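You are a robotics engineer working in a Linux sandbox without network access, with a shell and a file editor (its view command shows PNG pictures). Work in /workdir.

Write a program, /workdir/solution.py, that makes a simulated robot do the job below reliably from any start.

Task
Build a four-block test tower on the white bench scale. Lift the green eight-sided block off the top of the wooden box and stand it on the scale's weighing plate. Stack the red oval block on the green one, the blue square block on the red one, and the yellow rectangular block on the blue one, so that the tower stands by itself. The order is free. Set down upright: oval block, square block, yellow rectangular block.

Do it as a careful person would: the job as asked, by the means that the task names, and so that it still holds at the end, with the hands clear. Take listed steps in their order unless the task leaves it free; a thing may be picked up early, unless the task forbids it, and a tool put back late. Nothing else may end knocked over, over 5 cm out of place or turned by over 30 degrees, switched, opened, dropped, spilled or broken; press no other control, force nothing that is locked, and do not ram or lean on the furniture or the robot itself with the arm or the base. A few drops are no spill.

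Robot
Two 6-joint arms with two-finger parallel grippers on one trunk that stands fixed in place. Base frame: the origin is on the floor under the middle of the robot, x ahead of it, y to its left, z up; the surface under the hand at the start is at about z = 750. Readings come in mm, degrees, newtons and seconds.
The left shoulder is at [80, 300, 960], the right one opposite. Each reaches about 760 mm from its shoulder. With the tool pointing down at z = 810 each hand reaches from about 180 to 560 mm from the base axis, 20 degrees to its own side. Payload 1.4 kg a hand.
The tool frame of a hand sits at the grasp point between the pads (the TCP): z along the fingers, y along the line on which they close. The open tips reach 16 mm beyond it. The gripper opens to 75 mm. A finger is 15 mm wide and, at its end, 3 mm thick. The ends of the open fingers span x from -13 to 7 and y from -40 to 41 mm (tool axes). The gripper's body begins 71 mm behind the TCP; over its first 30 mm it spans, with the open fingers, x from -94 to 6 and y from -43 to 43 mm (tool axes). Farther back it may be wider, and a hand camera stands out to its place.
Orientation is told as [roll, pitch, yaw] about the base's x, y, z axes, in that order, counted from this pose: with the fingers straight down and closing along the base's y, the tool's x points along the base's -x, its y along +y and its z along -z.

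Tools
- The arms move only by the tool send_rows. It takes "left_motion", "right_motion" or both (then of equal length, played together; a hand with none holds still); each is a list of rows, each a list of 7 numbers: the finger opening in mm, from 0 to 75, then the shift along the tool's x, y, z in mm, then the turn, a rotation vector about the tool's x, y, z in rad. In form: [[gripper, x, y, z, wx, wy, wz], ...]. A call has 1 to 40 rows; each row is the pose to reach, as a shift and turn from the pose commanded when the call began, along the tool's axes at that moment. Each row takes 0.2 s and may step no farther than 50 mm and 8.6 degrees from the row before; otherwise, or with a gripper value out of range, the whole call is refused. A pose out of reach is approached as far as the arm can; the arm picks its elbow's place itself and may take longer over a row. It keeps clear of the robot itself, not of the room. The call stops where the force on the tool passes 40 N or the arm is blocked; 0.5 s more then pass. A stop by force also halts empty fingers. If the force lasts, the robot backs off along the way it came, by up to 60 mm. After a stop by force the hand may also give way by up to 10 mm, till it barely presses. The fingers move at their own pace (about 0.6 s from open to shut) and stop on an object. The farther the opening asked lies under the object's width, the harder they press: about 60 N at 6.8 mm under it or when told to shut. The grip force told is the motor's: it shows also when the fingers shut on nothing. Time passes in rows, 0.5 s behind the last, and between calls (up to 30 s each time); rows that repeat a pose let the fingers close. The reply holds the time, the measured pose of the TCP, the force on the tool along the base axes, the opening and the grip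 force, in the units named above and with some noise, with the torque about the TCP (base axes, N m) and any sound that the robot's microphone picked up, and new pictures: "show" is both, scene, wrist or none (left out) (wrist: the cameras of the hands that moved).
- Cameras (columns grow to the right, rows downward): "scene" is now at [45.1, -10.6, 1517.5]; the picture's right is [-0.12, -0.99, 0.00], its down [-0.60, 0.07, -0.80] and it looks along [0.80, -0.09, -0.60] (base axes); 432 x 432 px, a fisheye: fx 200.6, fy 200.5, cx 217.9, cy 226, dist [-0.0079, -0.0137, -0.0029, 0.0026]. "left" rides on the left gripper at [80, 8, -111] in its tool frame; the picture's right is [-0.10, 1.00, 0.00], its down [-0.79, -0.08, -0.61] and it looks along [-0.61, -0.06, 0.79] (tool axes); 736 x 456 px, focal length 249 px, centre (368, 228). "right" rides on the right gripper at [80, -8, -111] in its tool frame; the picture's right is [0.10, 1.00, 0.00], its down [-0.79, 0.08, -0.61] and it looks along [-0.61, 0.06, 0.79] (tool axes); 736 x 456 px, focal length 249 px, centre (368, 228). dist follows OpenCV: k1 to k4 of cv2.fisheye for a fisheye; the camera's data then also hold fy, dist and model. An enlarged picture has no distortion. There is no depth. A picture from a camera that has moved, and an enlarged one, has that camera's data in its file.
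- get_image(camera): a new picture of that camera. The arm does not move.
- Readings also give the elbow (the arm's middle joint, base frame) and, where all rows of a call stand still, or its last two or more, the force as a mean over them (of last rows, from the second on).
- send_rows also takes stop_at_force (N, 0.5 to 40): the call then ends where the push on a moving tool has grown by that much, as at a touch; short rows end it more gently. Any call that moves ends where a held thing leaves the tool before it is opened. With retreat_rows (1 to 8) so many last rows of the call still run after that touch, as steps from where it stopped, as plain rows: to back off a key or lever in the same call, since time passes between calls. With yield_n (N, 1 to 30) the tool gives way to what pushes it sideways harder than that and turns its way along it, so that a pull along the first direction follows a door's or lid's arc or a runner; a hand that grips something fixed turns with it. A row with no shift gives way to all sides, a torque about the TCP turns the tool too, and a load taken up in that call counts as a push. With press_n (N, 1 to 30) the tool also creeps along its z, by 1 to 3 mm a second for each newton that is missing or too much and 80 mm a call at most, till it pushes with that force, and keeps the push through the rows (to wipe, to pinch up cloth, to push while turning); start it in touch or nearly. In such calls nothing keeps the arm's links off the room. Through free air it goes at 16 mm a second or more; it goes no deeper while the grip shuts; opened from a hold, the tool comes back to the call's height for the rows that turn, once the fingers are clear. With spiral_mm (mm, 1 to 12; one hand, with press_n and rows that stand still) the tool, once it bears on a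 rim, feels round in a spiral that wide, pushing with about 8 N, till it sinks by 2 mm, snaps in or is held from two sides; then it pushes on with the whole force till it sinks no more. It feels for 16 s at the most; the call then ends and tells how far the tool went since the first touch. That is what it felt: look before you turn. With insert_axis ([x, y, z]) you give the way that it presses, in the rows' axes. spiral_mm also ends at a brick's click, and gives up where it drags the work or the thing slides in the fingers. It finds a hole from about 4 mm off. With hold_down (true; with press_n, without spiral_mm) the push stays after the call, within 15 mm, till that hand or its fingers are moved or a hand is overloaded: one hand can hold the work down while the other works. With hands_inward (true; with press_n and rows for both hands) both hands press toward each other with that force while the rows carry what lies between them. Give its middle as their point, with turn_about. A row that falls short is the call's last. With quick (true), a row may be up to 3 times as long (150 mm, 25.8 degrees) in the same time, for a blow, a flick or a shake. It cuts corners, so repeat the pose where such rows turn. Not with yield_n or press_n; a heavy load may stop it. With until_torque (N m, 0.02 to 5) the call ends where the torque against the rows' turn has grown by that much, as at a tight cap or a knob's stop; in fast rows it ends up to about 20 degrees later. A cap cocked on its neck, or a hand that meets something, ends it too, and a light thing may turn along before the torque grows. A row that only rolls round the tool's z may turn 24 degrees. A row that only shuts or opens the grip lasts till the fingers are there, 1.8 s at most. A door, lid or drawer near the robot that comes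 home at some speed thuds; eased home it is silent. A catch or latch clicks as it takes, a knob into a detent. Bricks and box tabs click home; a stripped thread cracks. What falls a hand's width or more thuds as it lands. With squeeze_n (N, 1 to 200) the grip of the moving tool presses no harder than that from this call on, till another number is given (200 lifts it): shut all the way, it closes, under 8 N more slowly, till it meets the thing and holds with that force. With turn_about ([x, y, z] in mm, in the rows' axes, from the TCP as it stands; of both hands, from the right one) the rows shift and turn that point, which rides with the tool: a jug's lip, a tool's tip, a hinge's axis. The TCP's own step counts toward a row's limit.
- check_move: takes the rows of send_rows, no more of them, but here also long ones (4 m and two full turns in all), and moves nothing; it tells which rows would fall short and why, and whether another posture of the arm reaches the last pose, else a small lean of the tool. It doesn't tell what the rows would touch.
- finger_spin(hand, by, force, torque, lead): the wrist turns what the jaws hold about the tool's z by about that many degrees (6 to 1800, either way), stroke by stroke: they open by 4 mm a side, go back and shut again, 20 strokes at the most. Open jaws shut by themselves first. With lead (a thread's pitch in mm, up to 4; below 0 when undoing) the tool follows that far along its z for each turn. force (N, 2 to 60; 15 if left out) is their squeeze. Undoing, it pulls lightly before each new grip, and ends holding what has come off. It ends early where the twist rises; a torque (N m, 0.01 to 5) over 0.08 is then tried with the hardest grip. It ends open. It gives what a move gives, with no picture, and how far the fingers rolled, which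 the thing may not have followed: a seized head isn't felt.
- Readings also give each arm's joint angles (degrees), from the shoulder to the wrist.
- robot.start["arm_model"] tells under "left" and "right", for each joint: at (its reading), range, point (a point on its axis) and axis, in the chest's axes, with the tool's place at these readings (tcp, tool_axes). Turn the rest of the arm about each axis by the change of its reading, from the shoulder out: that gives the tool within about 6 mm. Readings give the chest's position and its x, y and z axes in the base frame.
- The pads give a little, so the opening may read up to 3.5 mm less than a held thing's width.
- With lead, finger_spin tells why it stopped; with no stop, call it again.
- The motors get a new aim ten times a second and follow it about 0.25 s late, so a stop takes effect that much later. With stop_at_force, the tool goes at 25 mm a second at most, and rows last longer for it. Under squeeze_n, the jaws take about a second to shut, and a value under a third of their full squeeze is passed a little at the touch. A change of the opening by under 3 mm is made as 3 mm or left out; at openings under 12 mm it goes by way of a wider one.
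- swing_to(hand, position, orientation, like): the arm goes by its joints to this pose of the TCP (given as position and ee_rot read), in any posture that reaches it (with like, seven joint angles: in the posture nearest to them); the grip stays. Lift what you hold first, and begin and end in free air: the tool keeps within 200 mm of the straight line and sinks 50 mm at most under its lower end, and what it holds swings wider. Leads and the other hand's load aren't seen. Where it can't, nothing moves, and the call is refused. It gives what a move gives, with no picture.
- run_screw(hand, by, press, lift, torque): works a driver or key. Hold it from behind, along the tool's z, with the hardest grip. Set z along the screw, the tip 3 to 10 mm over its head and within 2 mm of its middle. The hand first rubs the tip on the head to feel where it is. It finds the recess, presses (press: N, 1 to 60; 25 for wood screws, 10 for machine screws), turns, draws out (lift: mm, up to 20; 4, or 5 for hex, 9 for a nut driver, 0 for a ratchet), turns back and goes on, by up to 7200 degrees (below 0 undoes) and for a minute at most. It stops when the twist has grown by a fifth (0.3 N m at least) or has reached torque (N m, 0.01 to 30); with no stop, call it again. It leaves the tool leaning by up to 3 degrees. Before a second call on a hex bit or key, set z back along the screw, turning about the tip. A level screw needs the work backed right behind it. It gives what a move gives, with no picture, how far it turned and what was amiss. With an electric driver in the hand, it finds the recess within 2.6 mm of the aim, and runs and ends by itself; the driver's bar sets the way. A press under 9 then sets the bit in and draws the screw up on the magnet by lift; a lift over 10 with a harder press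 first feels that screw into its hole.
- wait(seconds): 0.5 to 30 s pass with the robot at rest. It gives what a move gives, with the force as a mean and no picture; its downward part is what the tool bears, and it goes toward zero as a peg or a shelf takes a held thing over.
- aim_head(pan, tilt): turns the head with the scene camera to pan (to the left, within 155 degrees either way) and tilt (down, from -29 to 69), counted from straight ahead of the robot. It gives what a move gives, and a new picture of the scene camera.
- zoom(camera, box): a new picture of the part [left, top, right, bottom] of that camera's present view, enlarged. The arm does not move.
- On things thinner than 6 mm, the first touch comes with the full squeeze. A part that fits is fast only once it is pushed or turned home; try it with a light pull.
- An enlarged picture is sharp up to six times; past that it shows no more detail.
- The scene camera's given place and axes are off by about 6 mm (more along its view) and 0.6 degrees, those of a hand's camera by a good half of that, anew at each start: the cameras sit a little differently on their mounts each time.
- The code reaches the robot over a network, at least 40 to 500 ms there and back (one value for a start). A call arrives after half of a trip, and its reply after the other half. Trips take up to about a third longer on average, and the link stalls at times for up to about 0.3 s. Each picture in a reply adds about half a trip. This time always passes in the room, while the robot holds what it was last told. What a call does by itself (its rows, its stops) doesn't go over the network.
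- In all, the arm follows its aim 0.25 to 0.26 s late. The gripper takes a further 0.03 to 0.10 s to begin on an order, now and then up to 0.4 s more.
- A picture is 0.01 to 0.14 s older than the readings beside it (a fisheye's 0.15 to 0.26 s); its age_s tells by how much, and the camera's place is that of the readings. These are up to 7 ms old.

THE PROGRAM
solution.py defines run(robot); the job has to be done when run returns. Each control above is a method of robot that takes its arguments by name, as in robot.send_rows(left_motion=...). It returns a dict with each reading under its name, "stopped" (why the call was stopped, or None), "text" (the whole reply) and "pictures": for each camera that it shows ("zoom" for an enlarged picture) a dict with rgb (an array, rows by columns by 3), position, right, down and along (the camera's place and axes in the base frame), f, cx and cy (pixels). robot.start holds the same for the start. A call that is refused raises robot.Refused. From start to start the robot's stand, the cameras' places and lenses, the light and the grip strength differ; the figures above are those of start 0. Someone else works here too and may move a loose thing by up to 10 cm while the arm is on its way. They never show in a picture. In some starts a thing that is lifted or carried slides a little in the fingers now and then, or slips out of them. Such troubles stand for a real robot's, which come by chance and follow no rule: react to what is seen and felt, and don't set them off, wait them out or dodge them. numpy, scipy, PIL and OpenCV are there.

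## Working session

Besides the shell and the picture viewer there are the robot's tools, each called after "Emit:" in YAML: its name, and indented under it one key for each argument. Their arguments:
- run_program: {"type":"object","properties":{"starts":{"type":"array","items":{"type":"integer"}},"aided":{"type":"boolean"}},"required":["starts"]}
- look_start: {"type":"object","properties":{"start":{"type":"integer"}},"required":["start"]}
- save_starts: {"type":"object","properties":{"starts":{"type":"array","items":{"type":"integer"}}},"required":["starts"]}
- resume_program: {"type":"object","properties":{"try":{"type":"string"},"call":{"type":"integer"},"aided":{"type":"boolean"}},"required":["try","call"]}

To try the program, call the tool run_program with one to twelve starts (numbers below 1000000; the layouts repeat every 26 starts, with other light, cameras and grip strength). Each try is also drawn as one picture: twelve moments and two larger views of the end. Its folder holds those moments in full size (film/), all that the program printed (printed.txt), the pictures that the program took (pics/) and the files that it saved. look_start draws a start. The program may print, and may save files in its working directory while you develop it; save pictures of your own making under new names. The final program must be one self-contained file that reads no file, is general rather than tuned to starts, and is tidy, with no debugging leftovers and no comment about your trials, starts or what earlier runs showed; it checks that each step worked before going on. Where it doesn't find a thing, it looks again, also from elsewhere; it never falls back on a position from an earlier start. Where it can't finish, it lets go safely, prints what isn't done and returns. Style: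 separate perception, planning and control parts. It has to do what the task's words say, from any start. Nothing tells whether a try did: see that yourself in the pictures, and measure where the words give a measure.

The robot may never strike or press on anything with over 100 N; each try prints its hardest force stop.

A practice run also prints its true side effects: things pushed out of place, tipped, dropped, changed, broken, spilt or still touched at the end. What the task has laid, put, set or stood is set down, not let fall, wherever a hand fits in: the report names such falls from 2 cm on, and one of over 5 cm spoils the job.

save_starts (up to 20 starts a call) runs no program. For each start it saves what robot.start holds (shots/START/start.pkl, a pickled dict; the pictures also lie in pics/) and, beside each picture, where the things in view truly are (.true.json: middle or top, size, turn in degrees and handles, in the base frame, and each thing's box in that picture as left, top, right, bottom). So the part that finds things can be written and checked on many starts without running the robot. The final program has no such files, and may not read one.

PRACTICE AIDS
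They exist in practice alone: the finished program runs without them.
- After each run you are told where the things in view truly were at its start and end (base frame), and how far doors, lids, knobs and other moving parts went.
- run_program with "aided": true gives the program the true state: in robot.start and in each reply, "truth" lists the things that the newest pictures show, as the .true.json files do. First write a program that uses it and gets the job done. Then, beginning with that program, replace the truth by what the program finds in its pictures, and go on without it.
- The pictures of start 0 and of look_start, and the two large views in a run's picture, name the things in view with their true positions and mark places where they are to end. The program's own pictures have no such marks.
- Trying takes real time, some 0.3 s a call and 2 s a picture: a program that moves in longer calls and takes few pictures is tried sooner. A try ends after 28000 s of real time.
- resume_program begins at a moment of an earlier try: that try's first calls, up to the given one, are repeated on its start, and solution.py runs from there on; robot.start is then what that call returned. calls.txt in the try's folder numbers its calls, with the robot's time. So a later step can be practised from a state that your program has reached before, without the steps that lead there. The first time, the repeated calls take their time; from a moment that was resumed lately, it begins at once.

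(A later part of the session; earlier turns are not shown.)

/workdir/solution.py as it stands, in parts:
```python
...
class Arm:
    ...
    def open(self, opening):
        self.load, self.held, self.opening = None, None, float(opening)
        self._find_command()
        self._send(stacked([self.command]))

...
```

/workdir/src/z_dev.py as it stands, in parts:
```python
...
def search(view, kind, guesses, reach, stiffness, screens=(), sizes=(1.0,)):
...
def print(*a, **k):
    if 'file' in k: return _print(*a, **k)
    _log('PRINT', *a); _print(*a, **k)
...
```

```bash
cd /workdir; ls runs/017_start5200 runs/017_start5200/film; head -c 900 runs/017_start5200/calls.txt; echo; grep -i -l -E "leant|thud|stopped|slipped" runs/017_*/*.txt runs/017_*/*.json 2>/dev/null; cat runs/017_*/printed.txt | sort | uniq -c; python - <<'E'
import glob,numpy as np
from PIL import Image
ds=sorted(glob.glob('runs/017_*')); print(Image.open(ds[0]+'/film.png').size)
ims=[Image.open(sorted(glob.glob(d+'/pics/*zoom*.png'),key=lambda f:int(f.split('/')[-1].split('_')[0]))[-1]).convert('RGB').resize((300,300)) for d in ds]
M=Image.new('RGB',(1800,600))
for k,im in enumerate(ims): M.paste(im,(k%6*300,k//6*300))
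M.save('ends_017.png')
E
md5sum solution.py good2.py
```

```text
runs/017_start5200:
calls.txt
film
film.png
pics
printed.txt
solution.py

runs/017_start5200/film:
00_0s.png
01_25s.png
02_45s.png
03_63s.png
04_83s.png
05_112s.png
06_132s.png
07_163s.png
08_187s.png
09_234s.png
10_275s.png
11_322s.png
1 0.8 s swing_to
2 3.2 s send_rows
3 4.1 s swing_to
4 6.5 s send_rows
5 7.8 s aim_head
6 7.9 s zoom
7 9.2 s zoom
8 9.6 s zoom
9 10.0 s zoom
10 10.3 s zoom
11 11.7 s send_rows
12 18.0 s send_rows
13 18.1 s zoom
14 20.6 s send_rows
15 20.7 s zoom
16 22.6 s send_rows
17 22.7 s zoom
18 24.6 s send_rows
19 26.5 s send_rows
20 29.1 s send_rows
21 31.9 s send_rows
22 32.0 s zoom
23 32.2 s get_image
24 33.6 s send_rows
25 33.7 s zoom
26 35.4 s send_rows
27 36.6 s send_rows
28 36.8 s zoom
29 38.9 s send_rows
30 40.3 s send_rows
31 41.1 s send_rows
32 42.1 s send_rows
33 44.8 s send_rows
34 49.9 s send_rows
35 51.0 s aim_head
36 51.2 s zoom
37 51.6 s zoom
38 52.0 s zoom
39 52.5 s zoom
40 53.0 s zoom
41 56.9 s send_rows
42 60.6 s send_rows
43 60.7 s zoom
44 63.2 s send_rows
45 63.4 s zoom
46 65.3 s send_rows
47 66.5 s send_rows
48 67.7 s send_rows
49 67.8 s zoom
50 69.8 s send_rows
51 71.6 s send_r
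     12 The tower stands: green, red, blue and yellow on the scale.
(1280, 1000)
59bded5415030980db93154dae2528cc  solution.py
59bded5415030980db93154dae2528cc  good2.py
```

View /workdir/runs/017_start260013/film.png

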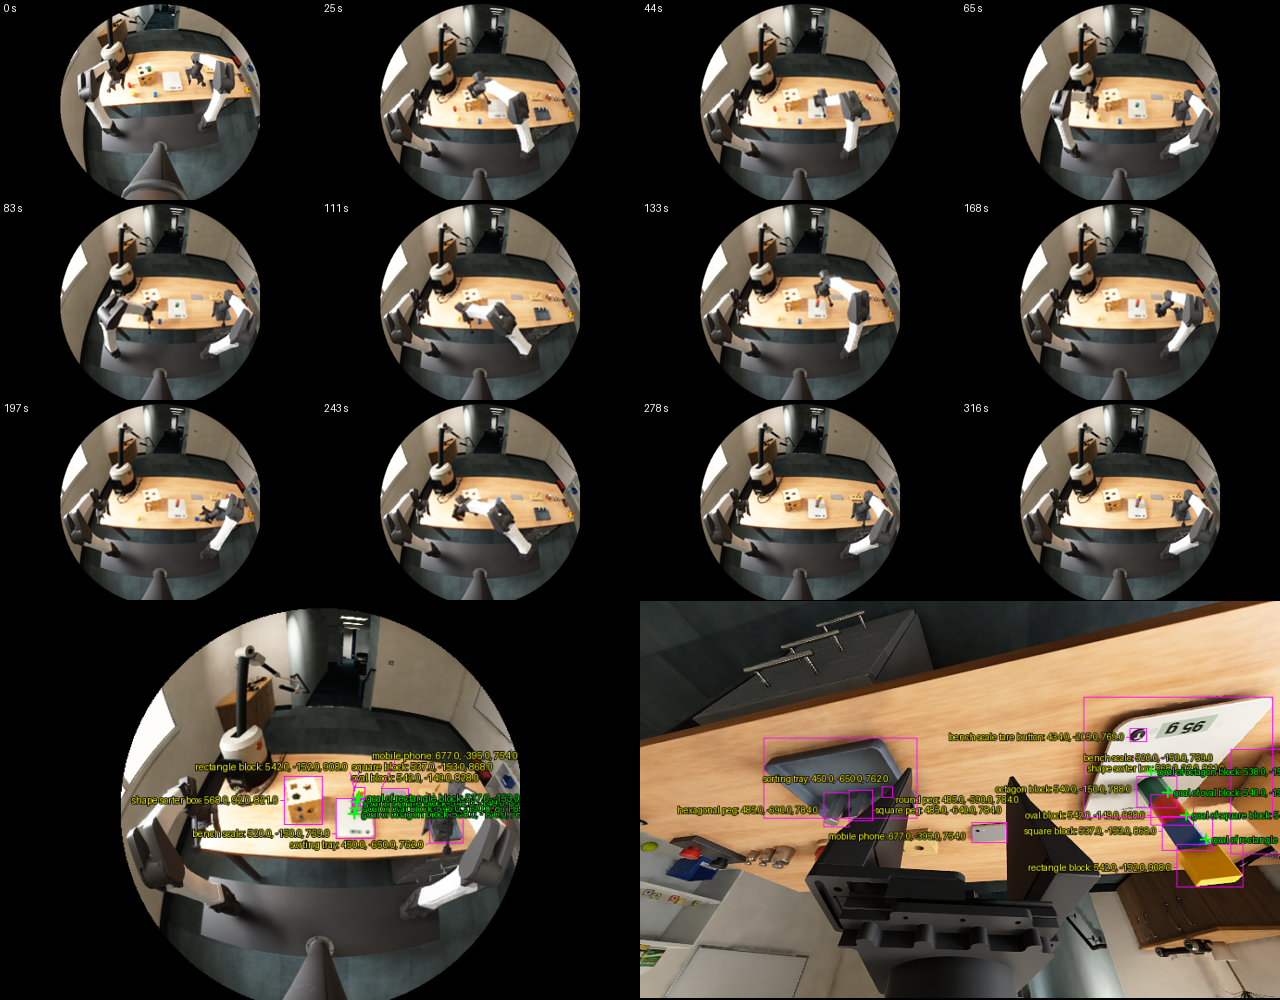

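```bash
cd /workdir; tail -45 runs/017_start260013/calls.txt | tr '\n' ';'; echo; for d in runs/017_*; do echo $d aim $(grep -c aim_head $d/calls.txt) img $(grep -c get_image $d/calls.txt) $(tail -1 $d/calls.txt); done
```

```text
177 262.4 s send_rows;178 262.5 s zoom;179 264.1 s send_rows;180 264.2 s zoom;181 266.2 s send_rows;182 267.4 s send_rows;183 267.5 s zoom;184 269.1 s send_rows;185 269.1 s zoom;186 270.3 s send_rows;187 272.9 s send_rows;188 277.1 s send_rows;189 278.2 s aim_head;190 278.4 s zoom;191 278.6 s zoom;192 280.0 s send_rows;193 284.3 s send_rows;194 284.4 s zoom;195 286.1 s send_rows;196 287.3 s send_rows;197 287.4 s zoom;198 289.6 s send_rows;199 289.6 s zoom;200 291.6 s send_rows;201 291.6 s zoom;202 293.6 s send_rows;203 295.4 s send_rows;204 296.6 s send_rows;205 296.7 s zoom;206 298.6 s send_rows;207 298.7 s zoom;208 300.5 s send_rows;209 300.6 s zoom;210 302.1 s send_rows;211 303.3 s send_rows;212 303.4 s zoom;213 304.9 s send_rows;214 305.0 s zoom;215 306.2 s send_rows;216 308.6 s send_rows;217 310.2 s send_rows;218 314.1 s send_rows;219 315.1 s aim_head;220 315.3 s zoom;221 315.5 s zoom;
runs/017_start104008 aim 8 img 1 239 370.6 s zoom
runs/017_start130009 aim 7 img 1 195 292.8 s zoom
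runs/017_start13001 aim 7 img 1 207 288.8 s zoom
runs/017_start260013 aim 8 img 1 221 315.5 s zoom
runs/017_start26002 aim 7 img 1 195 276.3 s zoom
runs/017_start39003 aim 7 img 1 199 324.0 s zoom
runs/017_start5200 aim 8 img 1 217 321.8 s zoom
runs/017_start520020 aim 7 img 1 210 315.6 s zoom
runs/017_start52004 aim 8 img 1 234 351.9 s zoom
runs/017_start780016 aim 8 img 1 219 371.8 s zoom
runs/017_start78005 aim 7 img 1 210 308.3 s zoom
runs/017_start910025 aim 7 img 1 216 353.3 s zoom
```

View /workdir/ends_017.png

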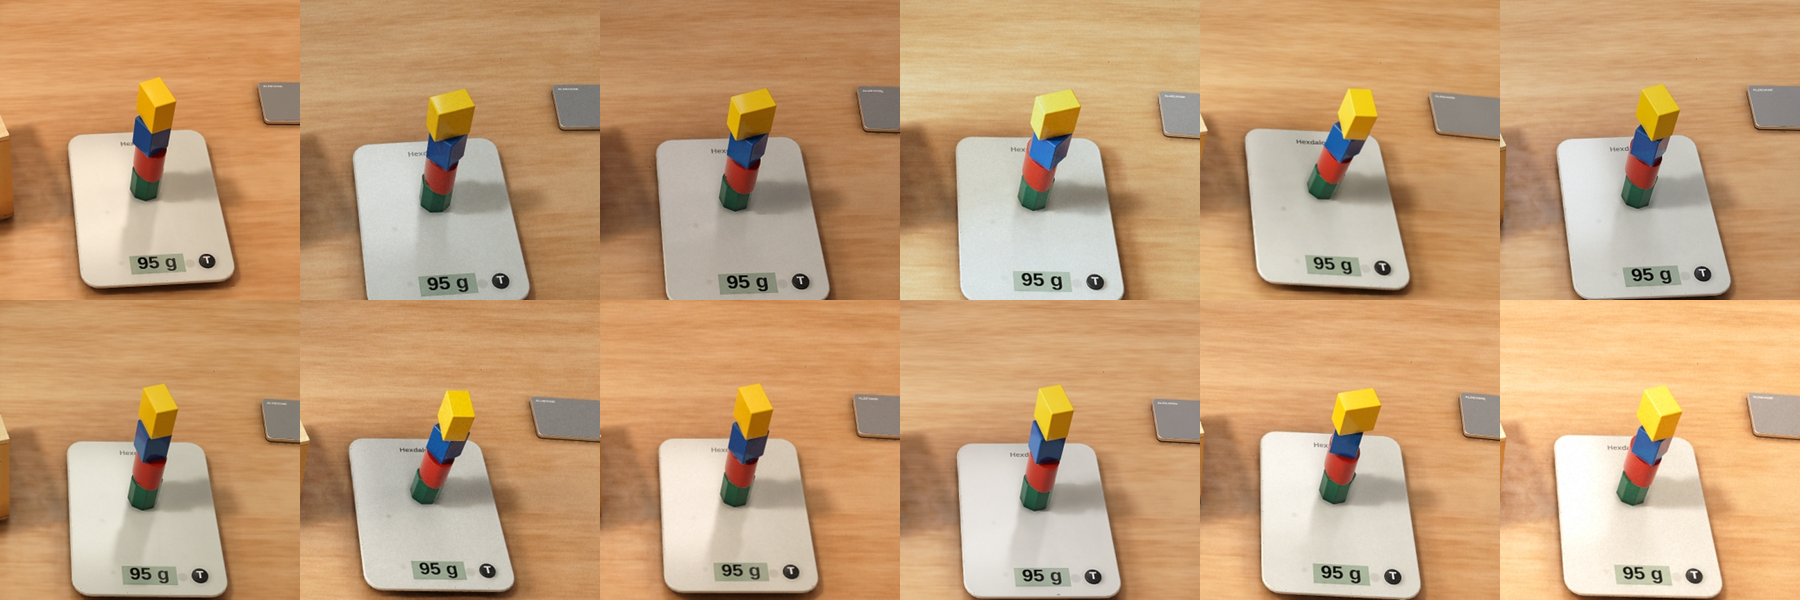

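```bash
cd /workdir; sed -n '/GRASP green/,/RELEASE green/p' runs/014_start223/log.txt | head -14 | cut -c1-170; python - <<'E'
import glob,re,numpy as np
out=[]
n=0
for f in sorted(glob.glob('runs/0*/log.txt')):
    if f<'runs/007': continue
    fault=False
    for l in open(f):
        if 'GRASP' in l: fault=False; n+=1
        if 'FAULT' in l and 'FAULTS' not in l: fault=True
        m=re.search(r'^\s*(\d+).*sight_held (\w+) q ([\d.]+) t [\d.]+ d \[(.*)\]',l)
        if m and not fault and float(m[3])>0.8:
            v=np.array(m[4].split(),float)
            if np.linalg.norm(v[:3])>6 or np.linalg.norm(v[3:])>7: out.append((f[5:-8],m[1],m[2],v.round().astype(int).tolist()))
print(n,'grasps'); [print(*o) for o in out]
E
```

```text
 20  31.9 GRASP green w 32.7 N 40.7 held [0.6 2.  7.2] err [ 2.6 -3.4  1.2 -0.5 -0.5 -0. ]
 21  33.9   move r 14.0 [549. -11. 954.] off [ 2.  -0.2 -0.5 -0.  -0.  -0. ] w 32.7 F [-0.9, -0.1, -2.4] TRUE [547.0, -3.0, 947.0] y-91.0 t0
 22  36.7   move r 36.0 [446. -73. 955.] off [ 0.3 -1.4  1.7 -0.   0.1 -0. ] w 32.7 F [5.8, 3.6, 0.4] TRUE [444.0, -65.0, 950.0] y-91.0 t0
 23  39.6   move r 36.0 [ 534. -208.  824.] off [-1.4 -1.5 -4.6  0.1  0.9  0.2] w 32.7 F [-1.3, -0.2, 2.2] TRUE [533.0, -202.0, 812.0] y-120.0 t3
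 24  39.6    sight_held green q 0.95 t 0.74 d [-0.2 -1.9 -7.7  0.9 -1.8 -0.3]
 25  39.6    sight_resting white q 1.00 t 0.99 d [ 3.8 -1.  -2.3 -0.3  0.5  1. ]
 26  42.2   move r 14.0 [ 535. -205.  836.] off [-0.7 -1.2 -0.2 -0.  -0.1 -0.1] w 32.7 F [-5.4, -0.8, 0.1] TRUE [539.0, -202.0, 822.0] y-120.0 t1
 27  42.2    sight_held green q 0.97 t 0.66 d [-0.1 -0.1  0.   0.1 -0.  -0.2]
 28  44.5   move r 14.0 [ 535. -204.  816.] off [-1.1  0.2  0.7 -0.   0.3  0. ] w 32.7 F [-0.4, -0.1, 1.2] TRUE [539.0, -201.0, 802.0] y-120.0 t0
 29  44.5    sight_held green q 0.96 t 0.76 d [ 0.2  0.  -0.1 -0.1  0.2 -0. ]
 30  47.3   move r 4.0 [ 535. -205.  802.] off [-1.  -1.3  0.7 -0.1  0.2 -0.1] w 32.7 F [0.3, -0.6, 3.6] TRUE [538.0, -201.0, 788.0] y-120.0 t0
 31  49.1   move r 4.0 [ 537. -203.  802.] off [ 0.8  0.6  5.5  0.1 -0.3  0. ] w 32.7 F [-2.4, -0.6, 5.2] TRUE [541.0, -200.0, 788.0] y-120.0 t1
 32  50.0 RELEASE green [ 540.3 -203.   789.2] tilt 0.5 TRUE [541.0, -200.0, 788.0] y-120.0 t1 play [0.2 0.7 0.7 0.4 0.4 0.4 0.1 0.9 0.7 0.7 0.2 0.3]
404 grasps
007_start5 194 yellow [4, 0, -3, -2, 8, 0]
011_start213 188 blue [2, -3, 2, -4, -15, 0]
012_start216 89 red [3, 0, -7, -2, 5, 0]
012_start216 152 blue [10, 10, 6, 16, -17, 0]
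012_start216 156 blue [-2, -1, -4, -15, 15, 0]
012_start216 160 blue [-1, -1, -4, -14, 14, 0]
012_start216 172 blue [0, 0, 2, 7, -7, 0]
012_start217 73 red [-4, 3, 4, -6, -7, 0]
012_start217 193 blue [3, 6, 1, 9, -9, 0]
012_start218 84 red [10, 2, -7, 0, 6, 0]
012_start219 86 red [9, 4, -13, -1, 7, 0]
014_start223 24 green [0, -2, -8, 1, -2, 0]
```

Emit:
run_program:
  starts: [2606,7807,15610,31211,62412,124814,249615,374417,499218,624021,748823,873624]

```text
start 2606: the program ran to its end; ended at 290 s after 210 calls; force stops 0; side effects: none; picture: runs/018_start2606/film.png
truly, at the start (base frame, mm): octagon block middle [544.0, -53.0, 913.0], turned -90.0 degrees; bench scale pan top [538.0, -250.0, 768.0], turned -90.0 degrees; oval block middle [500.0, 150.0, 770.0], turned -90.0 degrees; square block middle [380.0, -90.0, 764.0], turned -90.0 degrees; rectangle block middle [400.0, 100.0, 770.0], turned -90.0 degrees; bench scale tare button middle [434.0, -305.0, 769.0], slid to -0.0 (shut 0.0, open 2.0); bench scale middle [520.0, -250.0, 759.0], turned -90.0 degrees; diamond block middle [537.0, -61.0, 819.0], turned -40.0 degrees; sliding lid middle [552.0, 51.0, 829.0], slid to -0.0 (shut 0.0, open 120.0); network plug middle [672.0, 347.0, 776.0], turned -100.0 degrees; round power plug middle [668.0, 371.0, 771.0], turned -100.0 degrees; clover block middle [530.0, -12.0, 814.0], turned -4.0 degrees; star block middle [581.0, -47.0, 779.0], turned -59.0 degrees; shape sorter box middle [568.0, -8.0, 821.0], turned -74.0 degrees; hexagon block middle [525.0, -8.0, 776.0], turned -70.0 degrees; triangle block middle [618.0, -31.0, 779.0], turned -40.0 degrees
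truly, at the end (base frame, mm): octagon block middle [541.0, -250.0, 788.0], turned -132.0 degrees; bench scale pan top [538.0, -250.0, 768.0], turned -90.0 degrees; oval block middle [544.0, -251.0, 828.0], turned -89.0 degrees; square block middle [543.0, -250.0, 868.0], turned 61.0 degrees; rectangle block middle [542.0, -251.0, 908.0], turned -88.0 degrees; bench scale tare button middle [434.0, -305.0, 769.0], slid to -0.0 (shut 0.0, open 2.0); bench scale middle [520.0, -250.0, 759.0], turned -90.0 degrees; round peg middle [485.0, -690.0, 784.0], turned -90.0 degrees; round power plug middle [668.0, 371.0, 771.0], turned -100.0 degrees; square peg middle [485.0, -740.0, 784.0], turned -90.0 degrees; network plug middle [672.0, 347.0, 776.0], turned -100.0 degrees; sorting tray middle [450.0, -750.0, 762.0], turned -90.0 degrees; mobile phone middle [677.0, -495.0, 754.0], turned -94.0 degrees; diamond block middle [537.0, -61.0, 819.0], turned -40.0 degrees; hexagonal peg middle [485.0, -790.0, 784.0], turned -90.0 degrees
truly, parts that move: bench scale tare button slides from 0 (shut) to 2 (open) mm: -0 at the start, -0 to -0 on the way, -0 at the end; sliding lid slides from 0 (shut) to 120 (open) mm: -0 at the start, -0 to -0 on the way, -0 at the end
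The tower stands: green, red, blue and yellow on the scale.

start 7807: the program ran to its end; ended at 324 s after 221 calls; force stops 0; side effects: none; picture: runs/018_start7807/film.png
truly, at the start (base frame, mm): octagon block middle [544.0, -3.0, 913.0], turned -90.0 degrees; bench scale pan top [538.0, -200.0, 768.0], turned -90.0 degrees; oval block middle [500.0, 200.0, 770.0], turned -90.0 degrees; square block middle [380.0, -40.0, 764.0], turned -90.0 degrees; rectangle block middle [400.0, 150.0, 770.0], turned -90.0 degrees; bench scale tare button middle [434.0, -255.0, 769.0], slid to -0.0 (shut 0.0, open 2.0); bench scale middle [520.0, -200.0, 759.0], turned -90.0 degrees; sliding lid middle [552.0, 101.0, 829.0], slid to -0.0 (shut 0.0, open 120.0); clover block middle [530.0, 38.0, 814.0], turned -4.0 degrees; hexagon block middle [525.0, 42.0, 776.0], turned -70.0 degrees; diamond block middle [537.0, -11.0, 819.0], turned -40.0 degrees; shape sorter box middle [568.0, 42.0, 821.0], turned -74.0 degrees; mobile phone middle [677.0, -445.0, 754.0], turned -94.0 degrees; round peg middle [485.0, -640.0, 784.0], turned -90.0 degrees; sorting tray middle [450.0, -700.0, 762.0], turned -90.0 degrees; power lead middle [814.0, 263.0, 746.0]
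truly, at the end (base frame, mm): octagon block middle [542.0, -199.0, 788.0], turned -116.0 degrees; bench scale pan top [538.0, -200.0, 768.0], turned -90.0 degrees; oval block middle [543.0, -199.0, 828.0], turned -75.0 degrees; square block middle [542.0, -200.0, 868.0], turned 135.0 degrees; rectangle block middle [546.0, -199.0, 908.0], turned -74.0 degrees; bench scale tare button middle [434.0, -255.0, 769.0], slid to -0.0 (shut 0.0, open 2.0); round peg middle [485.0, -640.0, 784.0], turned -90.0 degrees; bench scale middle [520.0, -200.0, 759.0], turned -90.0 degrees; square peg middle [485.0, -690.0, 784.0], turned -90.0 degrees; sorting tray middle [450.0, -700.0, 762.0], turned -90.0 degrees; mobile phone middle [677.0, -445.0, 754.0], turned -94.0 degrees; hexagonal peg middle [485.0, -740.0, 784.0], turned -90.0 degrees; sliding lid middle [552.0, 101.0, 829.0], slid to -0.0 (shut 0.0, open 120.0); clover block middle [530.0, 38.0, 814.0], turned -4.0 degrees
truly, parts that move: bench scale tare button slides from 0 (shut) to 2 (open) mm: -0 at the start, -0 to -0 on the way, -0 at the end; sliding lid slides from 0 (shut) to 120 (open) mm: -0 at the start, -0 to -0 on the way, -0 at the end
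The tower stands: green, red, blue and yellow on the scale.

start 15610: the program ran to its end; ended at 312 s after 193 calls; force stops 0; side effects: none; picture: runs/018_start15610/film.png
truly, at the start (base frame, mm): octagon block middle [544.0, -53.0, 913.0], turned -90.0 degrees; bench scale pan top [538.0, -250.0, 768.0], turned -90.0 degrees; oval block middle [500.0, 150.0, 770.0], turned -90.0 degrees; square block middle [380.0, -90.0, 764.0], turned -90.0 degrees; rectangle block middle [400.0, 100.0, 770.0], turned -90.0 degrees; bench scale tare button middle [434.0, -305.0, 769.0], slid to -0.0 (shut 0.0, open 2.0); bench scale middle [520.0, -250.0, 759.0], turned -90.0 degrees; diamond block middle [537.0, -61.0, 819.0], turned -40.0 degrees; network plug middle [672.0, 347.0, 776.0], turned -100.0 degrees; sliding lid middle [552.0, 51.0, 829.0], slid to -0.0 (shut 0.0, open 120.0); round power plug middle [668.0, 371.0, 771.0], turned -100.0 degrees; clover block middle [530.0, -12.0, 814.0], turned -4.0 degrees; star block middle [581.0, -47.0, 779.0], turned -59.0 degrees; shape sorter box middle [568.0, -8.0, 821.0], turned -74.0 degrees; hexagon block middle [525.0, -8.0, 776.0], turned -70.0 degrees; triangle block middle [618.0, -31.0, 779.0], turned -40.0 degrees
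truly, at the end (base frame, mm): octagon block middle [542.0, -252.0, 788.0], turned -133.0 degrees; bench scale pan top [538.0, -250.0, 768.0], turned -90.0 degrees; oval block middle [543.0, -251.0, 828.0], turned -89.0 degrees; square block middle [543.0, -252.0, 868.0], turned 121.0 degrees; rectangle block middle [544.0, -251.0, 908.0], turned -88.0 degrees; bench scale tare button middle [434.0, -305.0, 769.0], slid to -0.0 (shut 0.0, open 2.0); bench scale middle [520.0, -250.0, 759.0], turned -90.0 degrees; round peg middle [485.0, -690.0, 784.0], turned -90.0 degrees; square peg middle [485.0, -740.0, 784.0], turned -90.0 degrees; sorting tray middle [450.0, -750.0, 762.0], turned -90.0 degrees; round power plug middle [668.0, 371.0, 771.0], turned -100.0 degrees; network plug middle [672.0, 347.0, 776.0], turned -100.0 degrees; mobile phone middle [677.0, -495.0, 754.0], turned -94.0 degrees; hexagonal peg middle [485.0, -790.0, 784.0], turned -90.0 degrees; diamond block middle [537.0, -61.0, 819.0], turned -40.0 degrees
truly, parts that move: bench scale tare button slides from 0 (shut) to 2 (open) mm: -0 at the start, -0 to -0 on the way, -0 at the end; sliding lid slides from 0 (shut) to 120 (open) mm: -0 at the start, -0 to -0 on the way, -0 at the end
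The tower stands: green, red, blue and yellow on the scale.

start 31211: the program ran to its end; ended at 305 s after 208 calls; force stops 0; side effects: none; picture: runs/018_start31211/film.png
truly, at the start (base frame, mm): octagon block middle [544.0, -3.0, 913.0], turned -90.0 degrees; bench scale pan top [538.0, -200.0, 768.0], turned -90.0 degrees; oval block middle [500.0, 200.0, 770.0], turned -90.0 degrees; square block middle [380.0, -40.0, 764.0], turned -90.0 degrees; rectangle block middle [400.0, 150.0, 770.0], turned -90.0 degrees; bench scale tare button middle [434.0, -255.0, 769.0], slid to -0.0 (shut 0.0, open 2.0); bench scale middle [520.0, -200.0, 759.0], turned -90.0 degrees; sliding lid middle [552.0, 101.0, 829.0], slid to -0.0 (shut 0.0, open 120.0); clover block middle [530.0, 38.0, 814.0], turned -4.0 degrees; hexagon block middle [525.0, 42.0, 776.0], turned -70.0 degrees; network plug middle [672.0, 397.0, 776.0], turned -100.0 degrees; diamond block middle [537.0, -11.0, 819.0], turned -40.0 degrees; shape sorter box middle [568.0, 42.0, 821.0], turned -74.0 degrees; mobile phone middle [677.0, -445.0, 754.0], turned -94.0 degrees; round peg middle [485.0, -640.0, 784.0], turned -90.0 degrees; square peg middle [485.0, -690.0, 784.0], turned -90.0 degrees
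truly, at the end (base frame, mm): octagon block middle [539.0, -200.0, 788.0], turned -121.0 degrees; bench scale pan top [538.0, -200.0, 768.0], turned -90.0 degrees; oval block middle [541.0, -200.0, 828.0], turned -78.0 degrees; square block middle [539.0, -201.0, 868.0], turned 74.0 degrees; rectangle block middle [542.0, -201.0, 908.0], turned -77.0 degrees; bench scale tare button middle [434.0, -255.0, 769.0], slid to -0.0 (shut 0.0, open 2.0); round peg middle [485.0, -640.0, 784.0], turned -90.0 degrees; bench scale middle [520.0, -200.0, 759.0], turned -90.0 degrees; square peg middle [485.0, -690.0, 784.0], turned -90.0 degrees; sorting tray middle [450.0, -700.0, 762.0], turned -90.0 degrees; network plug middle [672.0, 397.0, 776.0], turned -100.0 degrees; hexagonal peg middle [485.0, -740.0, 784.0], turned -90.0 degrees; mobile phone middle [677.0, -445.0, 754.0], turned -94.0 degrees; sliding lid middle [552.0, 101.0, 829.0], slid to -0.0 (shut 0.0, open 120.0)
truly, parts that move: bench scale tare button slides from 0 (shut) to 2 (open) mm: -0 at the start, -0 to -0 on the way, -0 at the end; sliding lid slides from 0 (shut) to 120 (open) mm: -0 at the start, -0 to -0 on the way, -0 at the end
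The tower stands: green, red, blue and yellow on the scale.

start 62412: the program ran to its end; ended at 308 s after 217 calls; force stops 0; side effects: none; picture: runs/018_start62412/film.png
truly, at the start (base frame, mm): octagon block middle [594.0, 47.0, 913.0], turned -90.0 degrees; bench scale pan top [588.0, -150.0, 768.0], turned -90.0 degrees; oval block middle [550.0, 250.0, 770.0], turned -90.0 degrees; square block middle [430.0, 10.0, 764.0], turned -90.0 degrees; rectangle block middle [450.0, 200.0, 770.0], turned -90.0 degrees; bench scale tare button middle [484.0, -205.0, 769.0], slid to -0.0 (shut 0.0, open 2.0); sliding lid middle [602.0, 151.0, 829.0], slid to -0.0 (shut 0.0, open 120.0); bench scale middle [570.0, -150.0, 759.0], turned -90.0 degrees; clover block middle [580.0, 88.0, 814.0], turned -4.0 degrees; hexagon block middle [575.0, 92.0, 776.0], turned -70.0 degrees; shape sorter box middle [618.0, 92.0, 821.0], turned -74.0 degrees; diamond block middle [587.0, 39.0, 819.0], turned -40.0 degrees; round peg middle [535.0, -590.0, 784.0], turned -90.0 degrees; mobile phone middle [727.0, -395.0, 754.0], turned -94.0 degrees; square peg middle [535.0, -640.0, 784.0], turned -90.0 degrees; sorting tray middle [500.0, -650.0, 762.0], turned -90.0 degrees
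truly, at the end (base frame, mm): octagon block middle [590.0, -151.0, 788.0], turned -75.0 degrees; bench scale pan top [588.0, -150.0, 768.0], turned -90.0 degrees; oval block middle [593.0, -150.0, 828.0], turned -76.0 degrees; square block middle [589.0, -151.0, 868.0], turned 105.0 degrees; rectangle block middle [594.0, -148.0, 908.0], turned -78.0 degrees; bench scale tare button middle [484.0, -205.0, 769.0], slid to -0.0 (shut 0.0, open 2.0); square peg middle [535.0, -640.0, 784.0], turned -90.0 degrees; sorting tray middle [500.0, -650.0, 762.0], turned -90.0 degrees; hexagonal peg middle [535.0, -690.0, 784.0], turned -90.0 degrees; sliding lid middle [602.0, 151.0, 829.0], slid to -0.0 (shut 0.0, open 120.0); bench scale middle [570.0, -150.0, 759.0], turned -90.0 degrees; mobile phone middle [727.0, -395.0, 754.0], turned -94.0 degrees; clover block middle [580.0, 88.0, 814.0], turned -4.0 degrees
truly, parts that move: bench scale tare button slides from 0 (shut) to 2 (open) mm: -0 at the start, -0 to -0 on the way, -0 at the end; sliding lid slides from 0 (shut) to 120 (open) mm: -0 at the start, -0 to -0 on the way, -0 at the end
The tower stands: green, red, blue and yellow on the scale.

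start 124814: the program ran to its end; ended at 277 s after 193 calls; force stops 0; side effects: none; picture: runs/018_start124814/film.png
truly, at the start (base frame, mm): octagon block middle [544.0, -53.0, 913.0], turned -90.0 degrees; bench scale pan top [538.0, -250.0, 768.0], turned -90.0 degrees; oval block middle [500.0, 150.0, 770.0], turned -90.0 degrees; square block middle [380.0, -90.0, 764.0], turned -90.0 degrees; rectangle block middle [400.0, 100.0, 770.0], turned -90.0 degrees; bench scale tare button middle [434.0, -305.0, 769.0], slid to -0.0 (shut 0.0, open 2.0); bench scale middle [520.0, -250.0, 759.0], turned -90.0 degrees; diamond block middle [537.0, -61.0, 819.0], turned -40.0 degrees; network plug middle [672.0, 347.0, 776.0], turned -100.0 degrees; sliding lid middle [552.0, 51.0, 829.0], slid to -0.0 (shut 0.0, open 120.0); round power plug middle [668.0, 371.0, 771.0], turned -100.0 degrees; clover block middle [530.0, -12.0, 814.0], turned -4.0 degrees; star block middle [581.0, -47.0, 779.0], turned -59.0 degrees; shape sorter box middle [568.0, -8.0, 821.0], turned -74.0 degrees; hexagon block middle [525.0, -8.0, 776.0], turned -70.0 degrees; trapezoid block middle [598.0, 40.0, 779.0], turned 106.0 degrees
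truly, at the end (base frame, mm): octagon block middle [540.0, -251.0, 788.0], turned -134.0 degrees; bench scale pan top [538.0, -250.0, 768.0], turned -90.0 degrees; oval block middle [542.0, -252.0, 828.0], turned -91.0 degrees; square block middle [539.0, -252.0, 868.0], turned 119.0 degrees; rectangle block middle [542.0, -252.0, 908.0], turned -89.0 degrees; bench scale tare button middle [434.0, -305.0, 769.0], slid to -0.0 (shut 0.0, open 2.0); bench scale middle [520.0, -250.0, 759.0], turned -90.0 degrees; round peg middle [485.0, -690.0, 784.0], turned -90.0 degrees; square peg middle [485.0, -740.0, 784.0], turned -90.0 degrees; sorting tray middle [450.0, -750.0, 762.0], turned -90.0 degrees; round power plug middle [668.0, 371.0, 771.0], turned -100.0 degrees; network plug middle [672.0, 347.0, 776.0], turned -100.0 degrees; mobile phone middle [677.0, -495.0, 754.0], turned -94.0 degrees; hexagonal peg middle [485.0, -790.0, 784.0], turned -90.0 degrees; diamond block middle [537.0, -61.0, 819.0], turned -40.0 degrees; sliding lid middle [552.0, 51.0, 829.0], slid to -0.0 (shut 0.0, open 120.0)
truly, parts that move: bench scale tare button slides from 0 (shut) to 2 (open) mm: -0 at the start, -0 to -0 on the way, -0 at the end; sliding lid slides from 0 (shut) to 120 (open) mm: -0 at the start, -0 to -0 on the way, -0 at the end
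The tower stands: green, red, blue and yellow on the scale.

start 249615: the program ran to its end; ended at 297 s after 206 calls; force stops 0; side effects: none; picture: runs/018_start249615/film.png
truly, at the start (base frame, mm): octagon block middle [544.0, -3.0, 913.0], turned -90.0 degrees; bench scale pan top [538.0, -200.0, 768.0], turned -90.0 degrees; oval block middle [500.0, 200.0, 770.0], turned -90.0 degrees; square block middle [380.0, -40.0, 764.0], turned -90.0 degrees; rectangle block middle [400.0, 150.0, 770.0], turned -90.0 degrees; bench scale tare button middle [434.0, -255.0, 769.0], slid to -0.0 (shut 0.0, open 2.0); bench scale middle [520.0, -200.0, 759.0], turned -90.0 degrees; sliding lid middle [552.0, 101.0, 829.0], slid to -0.0 (shut 0.0, open 120.0); clover block middle [530.0, 38.0, 814.0], turned -4.0 degrees; hexagon block middle [525.0, 42.0, 776.0], turned -70.0 degrees; diamond block middle [537.0, -11.0, 819.0], turned -40.0 degrees; shape sorter box middle [568.0, 42.0, 821.0], turned -74.0 degrees; mobile phone middle [677.0, -445.0, 754.0], turned -94.0 degrees; round peg middle [485.0, -640.0, 784.0], turned -90.0 degrees; sorting tray middle [450.0, -700.0, 762.0], turned -90.0 degrees; power lead middle [814.0, 263.0, 746.0]
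truly, at the end (base frame, mm): octagon block middle [539.0, -201.0, 788.0], turned -120.0 degrees; bench scale pan top [538.0, -200.0, 768.0], turned -90.0 degrees; oval block middle [543.0, -200.0, 828.0], turned -77.0 degrees; square block middle [542.0, -200.0, 868.0], turned 74.0 degrees; rectangle block middle [543.0, -200.0, 908.0], turned -75.0 degrees; bench scale tare button middle [434.0, -255.0, 769.0], slid to -0.0 (shut 0.0, open 2.0); round peg middle [485.0, -640.0, 784.0], turned -90.0 degrees; bench scale middle [520.0, -200.0, 759.0], turned -90.0 degrees; square peg middle [485.0, -690.0, 784.0], turned -90.0 degrees; sorting tray middle [450.0, -700.0, 762.0], turned -90.0 degrees; hexagonal peg middle [485.0, -740.0, 784.0], turned -90.0 degrees; mobile phone middle [677.0, -445.0, 754.0], turned -94.0 degrees; sliding lid middle [552.0, 101.0, 829.0], slid to -0.0 (shut 0.0, open 120.0); clover block middle [530.0, 38.0, 814.0], turned -4.0 degrees; hexagon block middle [525.0, 42.0, 776.0], turned -70.0 degrees
truly, parts that move: bench scale tare button slides from 0 (shut) to 2 (open) mm: -0 at the start, -0 to -0 on the way, -0 at the end; sliding lid slides from 0 (shut) to 120 (open) mm: -0 at the start, -0 to -0 on the way, -0 at the end
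The tower stands: green, red, blue and yellow on the scale.

start 374417: the program ran to its end; ended at 385 s after 215 calls; force stops 0; side effects: none; picture: runs/018_start374417/film.png
truly, at the start (base frame, mm): octagon block middle [544.0, 47.0, 913.0], turned -90.0 degrees; bench scale pan top [538.0, -150.0, 768.0], turned -90.0 degrees; oval block middle [500.0, 250.0, 770.0], turned -90.0 degrees; square block middle [380.0, 10.0, 764.0], turned -90.0 degrees; rectangle block middle [400.0, 200.0, 770.0], turned -90.0 degrees; bench scale tare button middle [434.0, -205.0, 769.0], slid to -0.0 (shut 0.0, open 2.0); sliding lid middle [552.0, 151.0, 829.0], slid to -0.0 (shut 0.0, open 120.0); bench scale middle [520.0, -150.0, 759.0], turned -90.0 degrees; clover block middle [530.0, 88.0, 814.0], turned -4.0 degrees; hexagon block middle [525.0, 92.0, 776.0], turned -70.0 degrees; shape sorter box middle [568.0, 92.0, 821.0], turned -74.0 degrees; diamond block middle [537.0, 39.0, 819.0], turned -40.0 degrees; round peg middle [485.0, -590.0, 784.0], turned -90.0 degrees; mobile phone middle [677.0, -395.0, 754.0], turned -94.0 degrees; square peg middle [485.0, -640.0, 784.0], turned -90.0 degrees; sorting tray middle [450.0, -650.0, 762.0], turned -90.0 degrees
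truly, at the end (base frame, mm): octagon block middle [541.0, -150.0, 788.0], turned -136.0 degrees; bench scale pan top [538.0, -150.0, 768.0], turned -90.0 degrees; oval block middle [540.0, -151.0, 828.0], turned -78.0 degrees; square block middle [539.0, -151.0, 868.0], turned 135.0 degrees; rectangle block middle [540.0, -151.0, 908.0], turned -166.0 degrees; bench scale tare button middle [434.0, -205.0, 769.0], slid to -0.0 (shut 0.0, open 2.0); square peg middle [485.0, -640.0, 784.0], turned -90.0 degrees; sorting tray middle [450.0, -650.0, 762.0], turned -90.0 degrees; hexagonal peg middle [485.0, -690.0, 784.0], turned -90.0 degrees; sliding lid middle [552.0, 151.0, 829.0], slid to -0.0 (shut 0.0, open 120.0); bench scale middle [520.0, -150.0, 759.0], turned -90.0 degrees; mobile phone middle [677.0, -395.0, 754.0], turned -94.0 degrees; clover block middle [530.0, 88.0, 814.0], turned -4.0 degrees; hexagon block middle [525.0, 92.0, 776.0], turned -70.0 degrees; shape sorter box middle [568.0, 92.0, 821.0], turned -74.0 degrees; diamond block middle [537.0, 39.0, 819.0], turned -40.0 degrees
truly, parts that move: bench scale tare button slides from 0 (shut) to 2 (open) mm: -0 at the start, -0 to -0 on the way, -0 at the end; sliding lid slides from 0 (shut) to 120 (open) mm: -0 at the start, -0 to -0 on the way, -0 at the end
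The tower stands: green, red, blue and yellow on the scale.

start 499218: the program ran to its end; ended at 335 s after 214 calls; force stops 0; side effects: none; picture: runs/018_start499218/film.png
truly, at the start (base frame, mm): octagon block middle [544.0, -53.0, 913.0], turned -90.0 degrees; bench scale pan top [538.0, -250.0, 768.0], turned -90.0 degrees; oval block middle [500.0, 150.0, 770.0], turned -90.0 degrees; square block middle [380.0, -90.0, 764.0], turned -90.0 degrees; rectangle block middle [400.0, 100.0, 770.0], turned -90.0 degrees; bench scale tare button middle [434.0, -305.0, 769.0], slid to -0.0 (shut 0.0, open 2.0); bench scale middle [520.0, -250.0, 759.0], turned -90.0 degrees; diamond block middle [537.0, -61.0, 819.0], turned -40.0 degrees; sliding lid middle [552.0, 51.0, 829.0], slid to -0.0 (shut 0.0, open 120.0); network plug middle [672.0, 347.0, 776.0], turned -100.0 degrees; round power plug middle [668.0, 371.0, 771.0], turned -100.0 degrees; parallelogram block middle [535.0, -49.0, 779.0], turned -70.0 degrees; clover block middle [530.0, -12.0, 814.0], turned -4.0 degrees; star block middle [581.0, -47.0, 779.0], turned -59.0 degrees; shape sorter box middle [568.0, -8.0, 821.0], turned -74.0 degrees; hexagon block middle [525.0, -8.0, 776.0], turned -70.0 degrees
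truly, at the end (base frame, mm): octagon block middle [542.0, -250.0, 788.0], turned -120.0 degrees; bench scale pan top [538.0, -250.0, 768.0], turned -90.0 degrees; oval block middle [542.0, -250.0, 828.0], turned -94.0 degrees; square block middle [542.0, -250.0, 868.0], turned 134.0 degrees; rectangle block middle [545.0, -249.0, 908.0], turned -77.0 degrees; bench scale tare button middle [434.0, -305.0, 769.0], slid to -0.0 (shut 0.0, open 2.0); bench scale middle [520.0, -250.0, 759.0], turned -90.0 degrees; round peg middle [485.0, -690.0, 784.0], turned -90.0 degrees; square peg middle [485.0, -740.0, 784.0], turned -90.0 degrees; sorting tray middle [450.0, -750.0, 762.0], turned -90.0 degrees; round power plug middle [668.0, 371.0, 771.0], turned -100.0 degrees; network plug middle [672.0, 347.0, 776.0], turned -100.0 degrees; mobile phone middle [677.0, -495.0, 754.0], turned -94.0 degrees; hexagonal peg middle [485.0, -790.0, 784.0], turned -90.0 degrees; diamond block middle [537.0, -61.0, 819.0], turned -40.0 degrees; sliding lid middle [552.0, 51.0, 829.0], slid to -0.0 (shut 0.0, open 120.0)
truly, parts that move: bench scale tare button slides from 0 (shut) to 2 (open) mm: -0 at the start, -0 to -0 on the way, -0 at the end; sliding lid slides from 0 (shut) to 120 (open) mm: -0 at the start, -0 to -0 on the way, -0 at the end
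The tower stands: green, red, blue and yellow on the scale.

start 624021: the program ran to its end; ended at 311 s after 213 calls; force stops 0; side effects: none; picture: runs/018_start624021/film.png
truly, at the start (base frame, mm): octagon block middle [544.0, -3.0, 913.0], turned -90.0 degrees; bench scale pan top [538.0, -200.0, 768.0], turned -90.0 degrees; oval block middle [500.0, 200.0, 770.0], turned -90.0 degrees; square block middle [380.0, -40.0, 764.0], turned -90.0 degrees; rectangle block middle [400.0, 150.0, 770.0], turned -90.0 degrees; bench scale tare button middle [434.0, -255.0, 769.0], slid to -0.0 (shut 0.0, open 2.0); bench scale middle [520.0, -200.0, 759.0], turned -90.0 degrees; sliding lid middle [552.0, 101.0, 829.0], slid to -0.0 (shut 0.0, open 120.0); clover block middle [530.0, 38.0, 814.0], turned -4.0 degrees; hexagon block middle [525.0, 42.0, 776.0], turned -70.0 degrees; trapezoid block middle [598.0, 90.0, 779.0], turned 106.0 degrees; network plug middle [672.0, 397.0, 776.0], turned -100.0 degrees; diamond block middle [537.0, -11.0, 819.0], turned -40.0 degrees; shape sorter box middle [568.0, 42.0, 821.0], turned -74.0 degrees; mobile phone middle [677.0, -445.0, 754.0], turned -94.0 degrees; pentagon block middle [611.0, 48.0, 779.0], turned -54.0 degrees
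truly, at the end (base frame, mm): octagon block middle [540.0, -199.0, 788.0], turned -121.0 degrees; bench scale pan top [538.0, -200.0, 768.0], turned -90.0 degrees; oval block middle [542.0, -198.0, 828.0], turned -78.0 degrees; square block middle [542.0, -199.0, 868.0], turned 135.0 degrees; rectangle block middle [542.0, -200.0, 908.0], turned -77.0 degrees; bench scale tare button middle [434.0, -255.0, 769.0], slid to -0.0 (shut 0.0, open 2.0); round peg middle [485.0, -640.0, 784.0], turned -90.0 degrees; bench scale middle [520.0, -200.0, 759.0], turned -90.0 degrees; square peg middle [485.0, -690.0, 784.0], turned -90.0 degrees; network plug middle [672.0, 397.0, 776.0], turned -100.0 degrees; sorting tray middle [450.0, -700.0, 762.0], turned -90.0 degrees; mobile phone middle [677.0, -445.0, 754.0], turned -94.0 degrees; sliding lid middle [552.0, 101.0, 829.0], slid to -0.0 (shut 0.0, open 120.0); hexagonal peg middle [485.0, -740.0, 784.0], turned -90.0 degrees; clover block middle [530.0, 38.0, 814.0], turned -4.0 degrees
truly, parts that move: bench scale tare button slides from 0 (shut) to 2 (open) mm: -0 at the start, -0 to -0 on the way, -0 at the end; sliding lid slides from 0 (shut) to 120 (open) mm: -0 at the start, -0 to -0 on the way, -0 at the end
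The tower stands: green, red, blue and yellow on the scale.

start 748823: the program ran to its end; ended at 378 s after 214 calls; force stops 0; side effects: none; picture: runs/018_start748823/film.png
truly, at the start (base frame, mm): octagon block middle [544.0, -3.0, 913.0], turned -90.0 degrees; bench scale pan top [538.0, -200.0, 768.0], turned -90.0 degrees; oval block middle [500.0, 200.0, 770.0], turned -90.0 degrees; square block middle [380.0, -40.0, 764.0], turned -90.0 degrees; rectangle block middle [400.0, 150.0, 770.0], turned -90.0 degrees; bench scale tare button middle [434.0, -255.0, 769.0], slid to -0.0 (shut 0.0, open 2.0); bench scale middle [520.0, -200.0, 759.0], turned -90.0 degrees; sliding lid middle [552.0, 101.0, 829.0], slid to -0.0 (shut 0.0, open 120.0); clover block middle [530.0, 38.0, 814.0], turned -4.0 degrees; hexagon block middle [525.0, 42.0, 776.0], turned -70.0 degrees; diamond block middle [537.0, -11.0, 819.0], turned -40.0 degrees; shape sorter box middle [568.0, 42.0, 821.0], turned -74.0 degrees; mobile phone middle [677.0, -445.0, 754.0], turned -94.0 degrees; round peg middle [485.0, -640.0, 784.0], turned -90.0 degrees; triangle block middle [618.0, 19.0, 779.0], turned -40.0 degrees; sorting tray middle [450.0, -700.0, 762.0], turned -90.0 degrees
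truly, at the end (base frame, mm): octagon block middle [540.0, -199.0, 788.0], turned -118.0 degrees; bench scale pan top [538.0, -200.0, 768.0], turned -90.0 degrees; oval block middle [543.0, -198.0, 828.0], turned -75.0 degrees; square block middle [540.0, -201.0, 868.0], turned 134.0 degrees; rectangle block middle [544.0, -200.0, 908.0], turned -75.0 degrees; bench scale tare button middle [434.0, -255.0, 769.0], slid to -0.0 (shut 0.0, open 2.0); round peg middle [485.0, -640.0, 784.0], turned -90.0 degrees; bench scale middle [520.0, -200.0, 759.0], turned -90.0 degrees; square peg middle [485.0, -690.0, 784.0], turned -90.0 degrees; sorting tray middle [450.0, -700.0, 762.0], turned -90.0 degrees; hexagonal peg middle [485.0, -740.0, 784.0], turned -90.0 degrees; mobile phone middle [677.0, -445.0, 754.0], turned -94.0 degrees; sliding lid middle [552.0, 101.0, 829.0], slid to -0.0 (shut 0.0, open 120.0); clover block middle [530.0, 38.0, 814.0], turned -4.0 degrees; hexagon block middle [525.0, 42.0, 776.0], turned -70.0 degrees
truly, parts that move: bench scale tare button slides from 0 (shut) to 2 (open) mm: -0 at the start, -0 to -0 on the way, -0 at the end; sliding lid slides from 0 (shut) to 120 (open) mm: -0 at the start, -0 to -0 on the way, -0 at the end
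The tower stands: green, red, blue and yellow on the scale.

start 873624: the program ran to its end; ended at 285 s after 197 calls; force stops 0; side effects: none; picture: runs/018_start873624/film.png
truly, at the start (base frame, mm): octagon block middle [544.0, -3.0, 913.0], turned -90.0 degrees; bench scale pan top [538.0, -200.0, 768.0], turned -90.0 degrees; oval block middle [500.0, 200.0, 770.0], turned -90.0 degrees; square block middle [380.0, -40.0, 764.0], turned -90.0 degrees; rectangle block middle [400.0, 150.0, 770.0], turned -90.0 degrees; bench scale tare button middle [434.0, -255.0, 769.0], slid to -0.0 (shut 0.0, open 2.0); bench scale middle [520.0, -200.0, 759.0], turned -90.0 degrees; sliding lid middle [552.0, 101.0, 829.0], slid to -0.0 (shut 0.0, open 120.0); clover block middle [530.0, 38.0, 814.0], turned -4.0 degrees; hexagon block middle [525.0, 42.0, 776.0], turned -70.0 degrees; diamond block middle [537.0, -11.0, 819.0], turned -40.0 degrees; shape sorter box middle [568.0, 42.0, 821.0], turned -74.0 degrees; mobile phone middle [677.0, -445.0, 754.0], turned -94.0 degrees; pentagon block middle [611.0, 48.0, 779.0], turned -54.0 degrees; round peg middle [485.0, -640.0, 784.0], turned -90.0 degrees; triangle block middle [618.0, 19.0, 779.0], turned -40.0 degrees
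truly, at the end (base frame, mm): octagon block middle [540.0, -199.0, 788.0], turned -116.0 degrees; bench scale pan top [538.0, -200.0, 768.0], turned -90.0 degrees; oval block middle [541.0, -197.0, 828.0], turned -74.0 degrees; square block middle [539.0, -199.0, 868.0], turned 136.0 degrees; rectangle block middle [541.0, -197.0, 908.0], turned -74.0 degrees; bench scale tare button middle [434.0, -255.0, 769.0], slid to -0.0 (shut 0.0, open 2.0); round peg middle [485.0, -640.0, 784.0], turned -90.0 degrees; bench scale middle [520.0, -200.0, 759.0], turned -90.0 degrees; square peg middle [485.0, -690.0, 784.0], turned -90.0 degrees; sorting tray middle [450.0, -700.0, 762.0], turned -90.0 degrees; sliding lid middle [552.0, 101.0, 829.0], slid to -0.0 (shut 0.0, open 120.0); hexagonal peg middle [485.0, -740.0, 784.0], turned -90.0 degrees; mobile phone middle [677.0, -445.0, 754.0], turned -94.0 degrees; clover block middle [530.0, 38.0, 814.0], turned -4.0 degrees; hexagon block middle [525.0, 42.0, 776.0], turned -70.0 degrees
truly, parts that move: bench scale tare button slides from 0 (shut) to 2 (open) mm: -0 at the start, -0 to -0 on the way, -0 at the end; sliding lid slides from 0 (shut) to 120 (open) mm: -0 at the start, -0 to -0 on the way, -0 at the end
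The tower stands: green, red, blue and yellow on the scale.
```

```bash
cd /workdir && md5sum solution.py good2.py && ls runs/018 && ls runs/018/* | head -40 && for d in runs/018/*/; do echo "== $d"; tail -n 3 $d/printed.txt; ls $d/pics | grep png | tail -n 2; done
```

```text
59bded5415030980db93154dae2528cc  solution.py
59bded5415030980db93154dae2528cc  good2.pyls: cannot access 'runs/018': No such file or directory
```

```bash
cd /workdir && ls && ls runs | tail -n 30
```

```text
build.sh
c_before_cramped.py
cov.pkl
cov.py
cov_drop0.png
cov_moved0.png
dv.py
e1.py
e2.py
e3.py
e4.py
e5.py
e6.py
e7.py
e8.py
ed.py
ends_017.png
good1.py
good2.py
kin.py
mont.py
o.png
o1.txt
o2.txt
pics
rp.py
runs
shots
solution.py
src
src_bak_013
st.py
start0
t1.py
t10.py
t11.py
t12.py
t13.py
t14.py
t15.py
t16.py
t17.py
t18.py
t19.py
t2.py
t20.py
t21.py
t22.py
t23.py
t24.py
t25.py
t3.py
t4.py
t5.py
t6.py
t7.py
t8.py
t9.py
tab.py
014_start223
015_start234
015_start235
015_start236
015_start237
016_start238
017_start104008
017_start130009
017_start13001
017_start260013
017_start26002
017_start39003
017_start5200
017_start520020
017_start52004
017_start780016
017_start78005
017_start910025
018_start124814
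018_start15610
018_start249615
018_start2606
018_start31211
018_start374417
018_start499218
018_start624021
018_start62412
018_start748823
018_start7807
018_start873624
```

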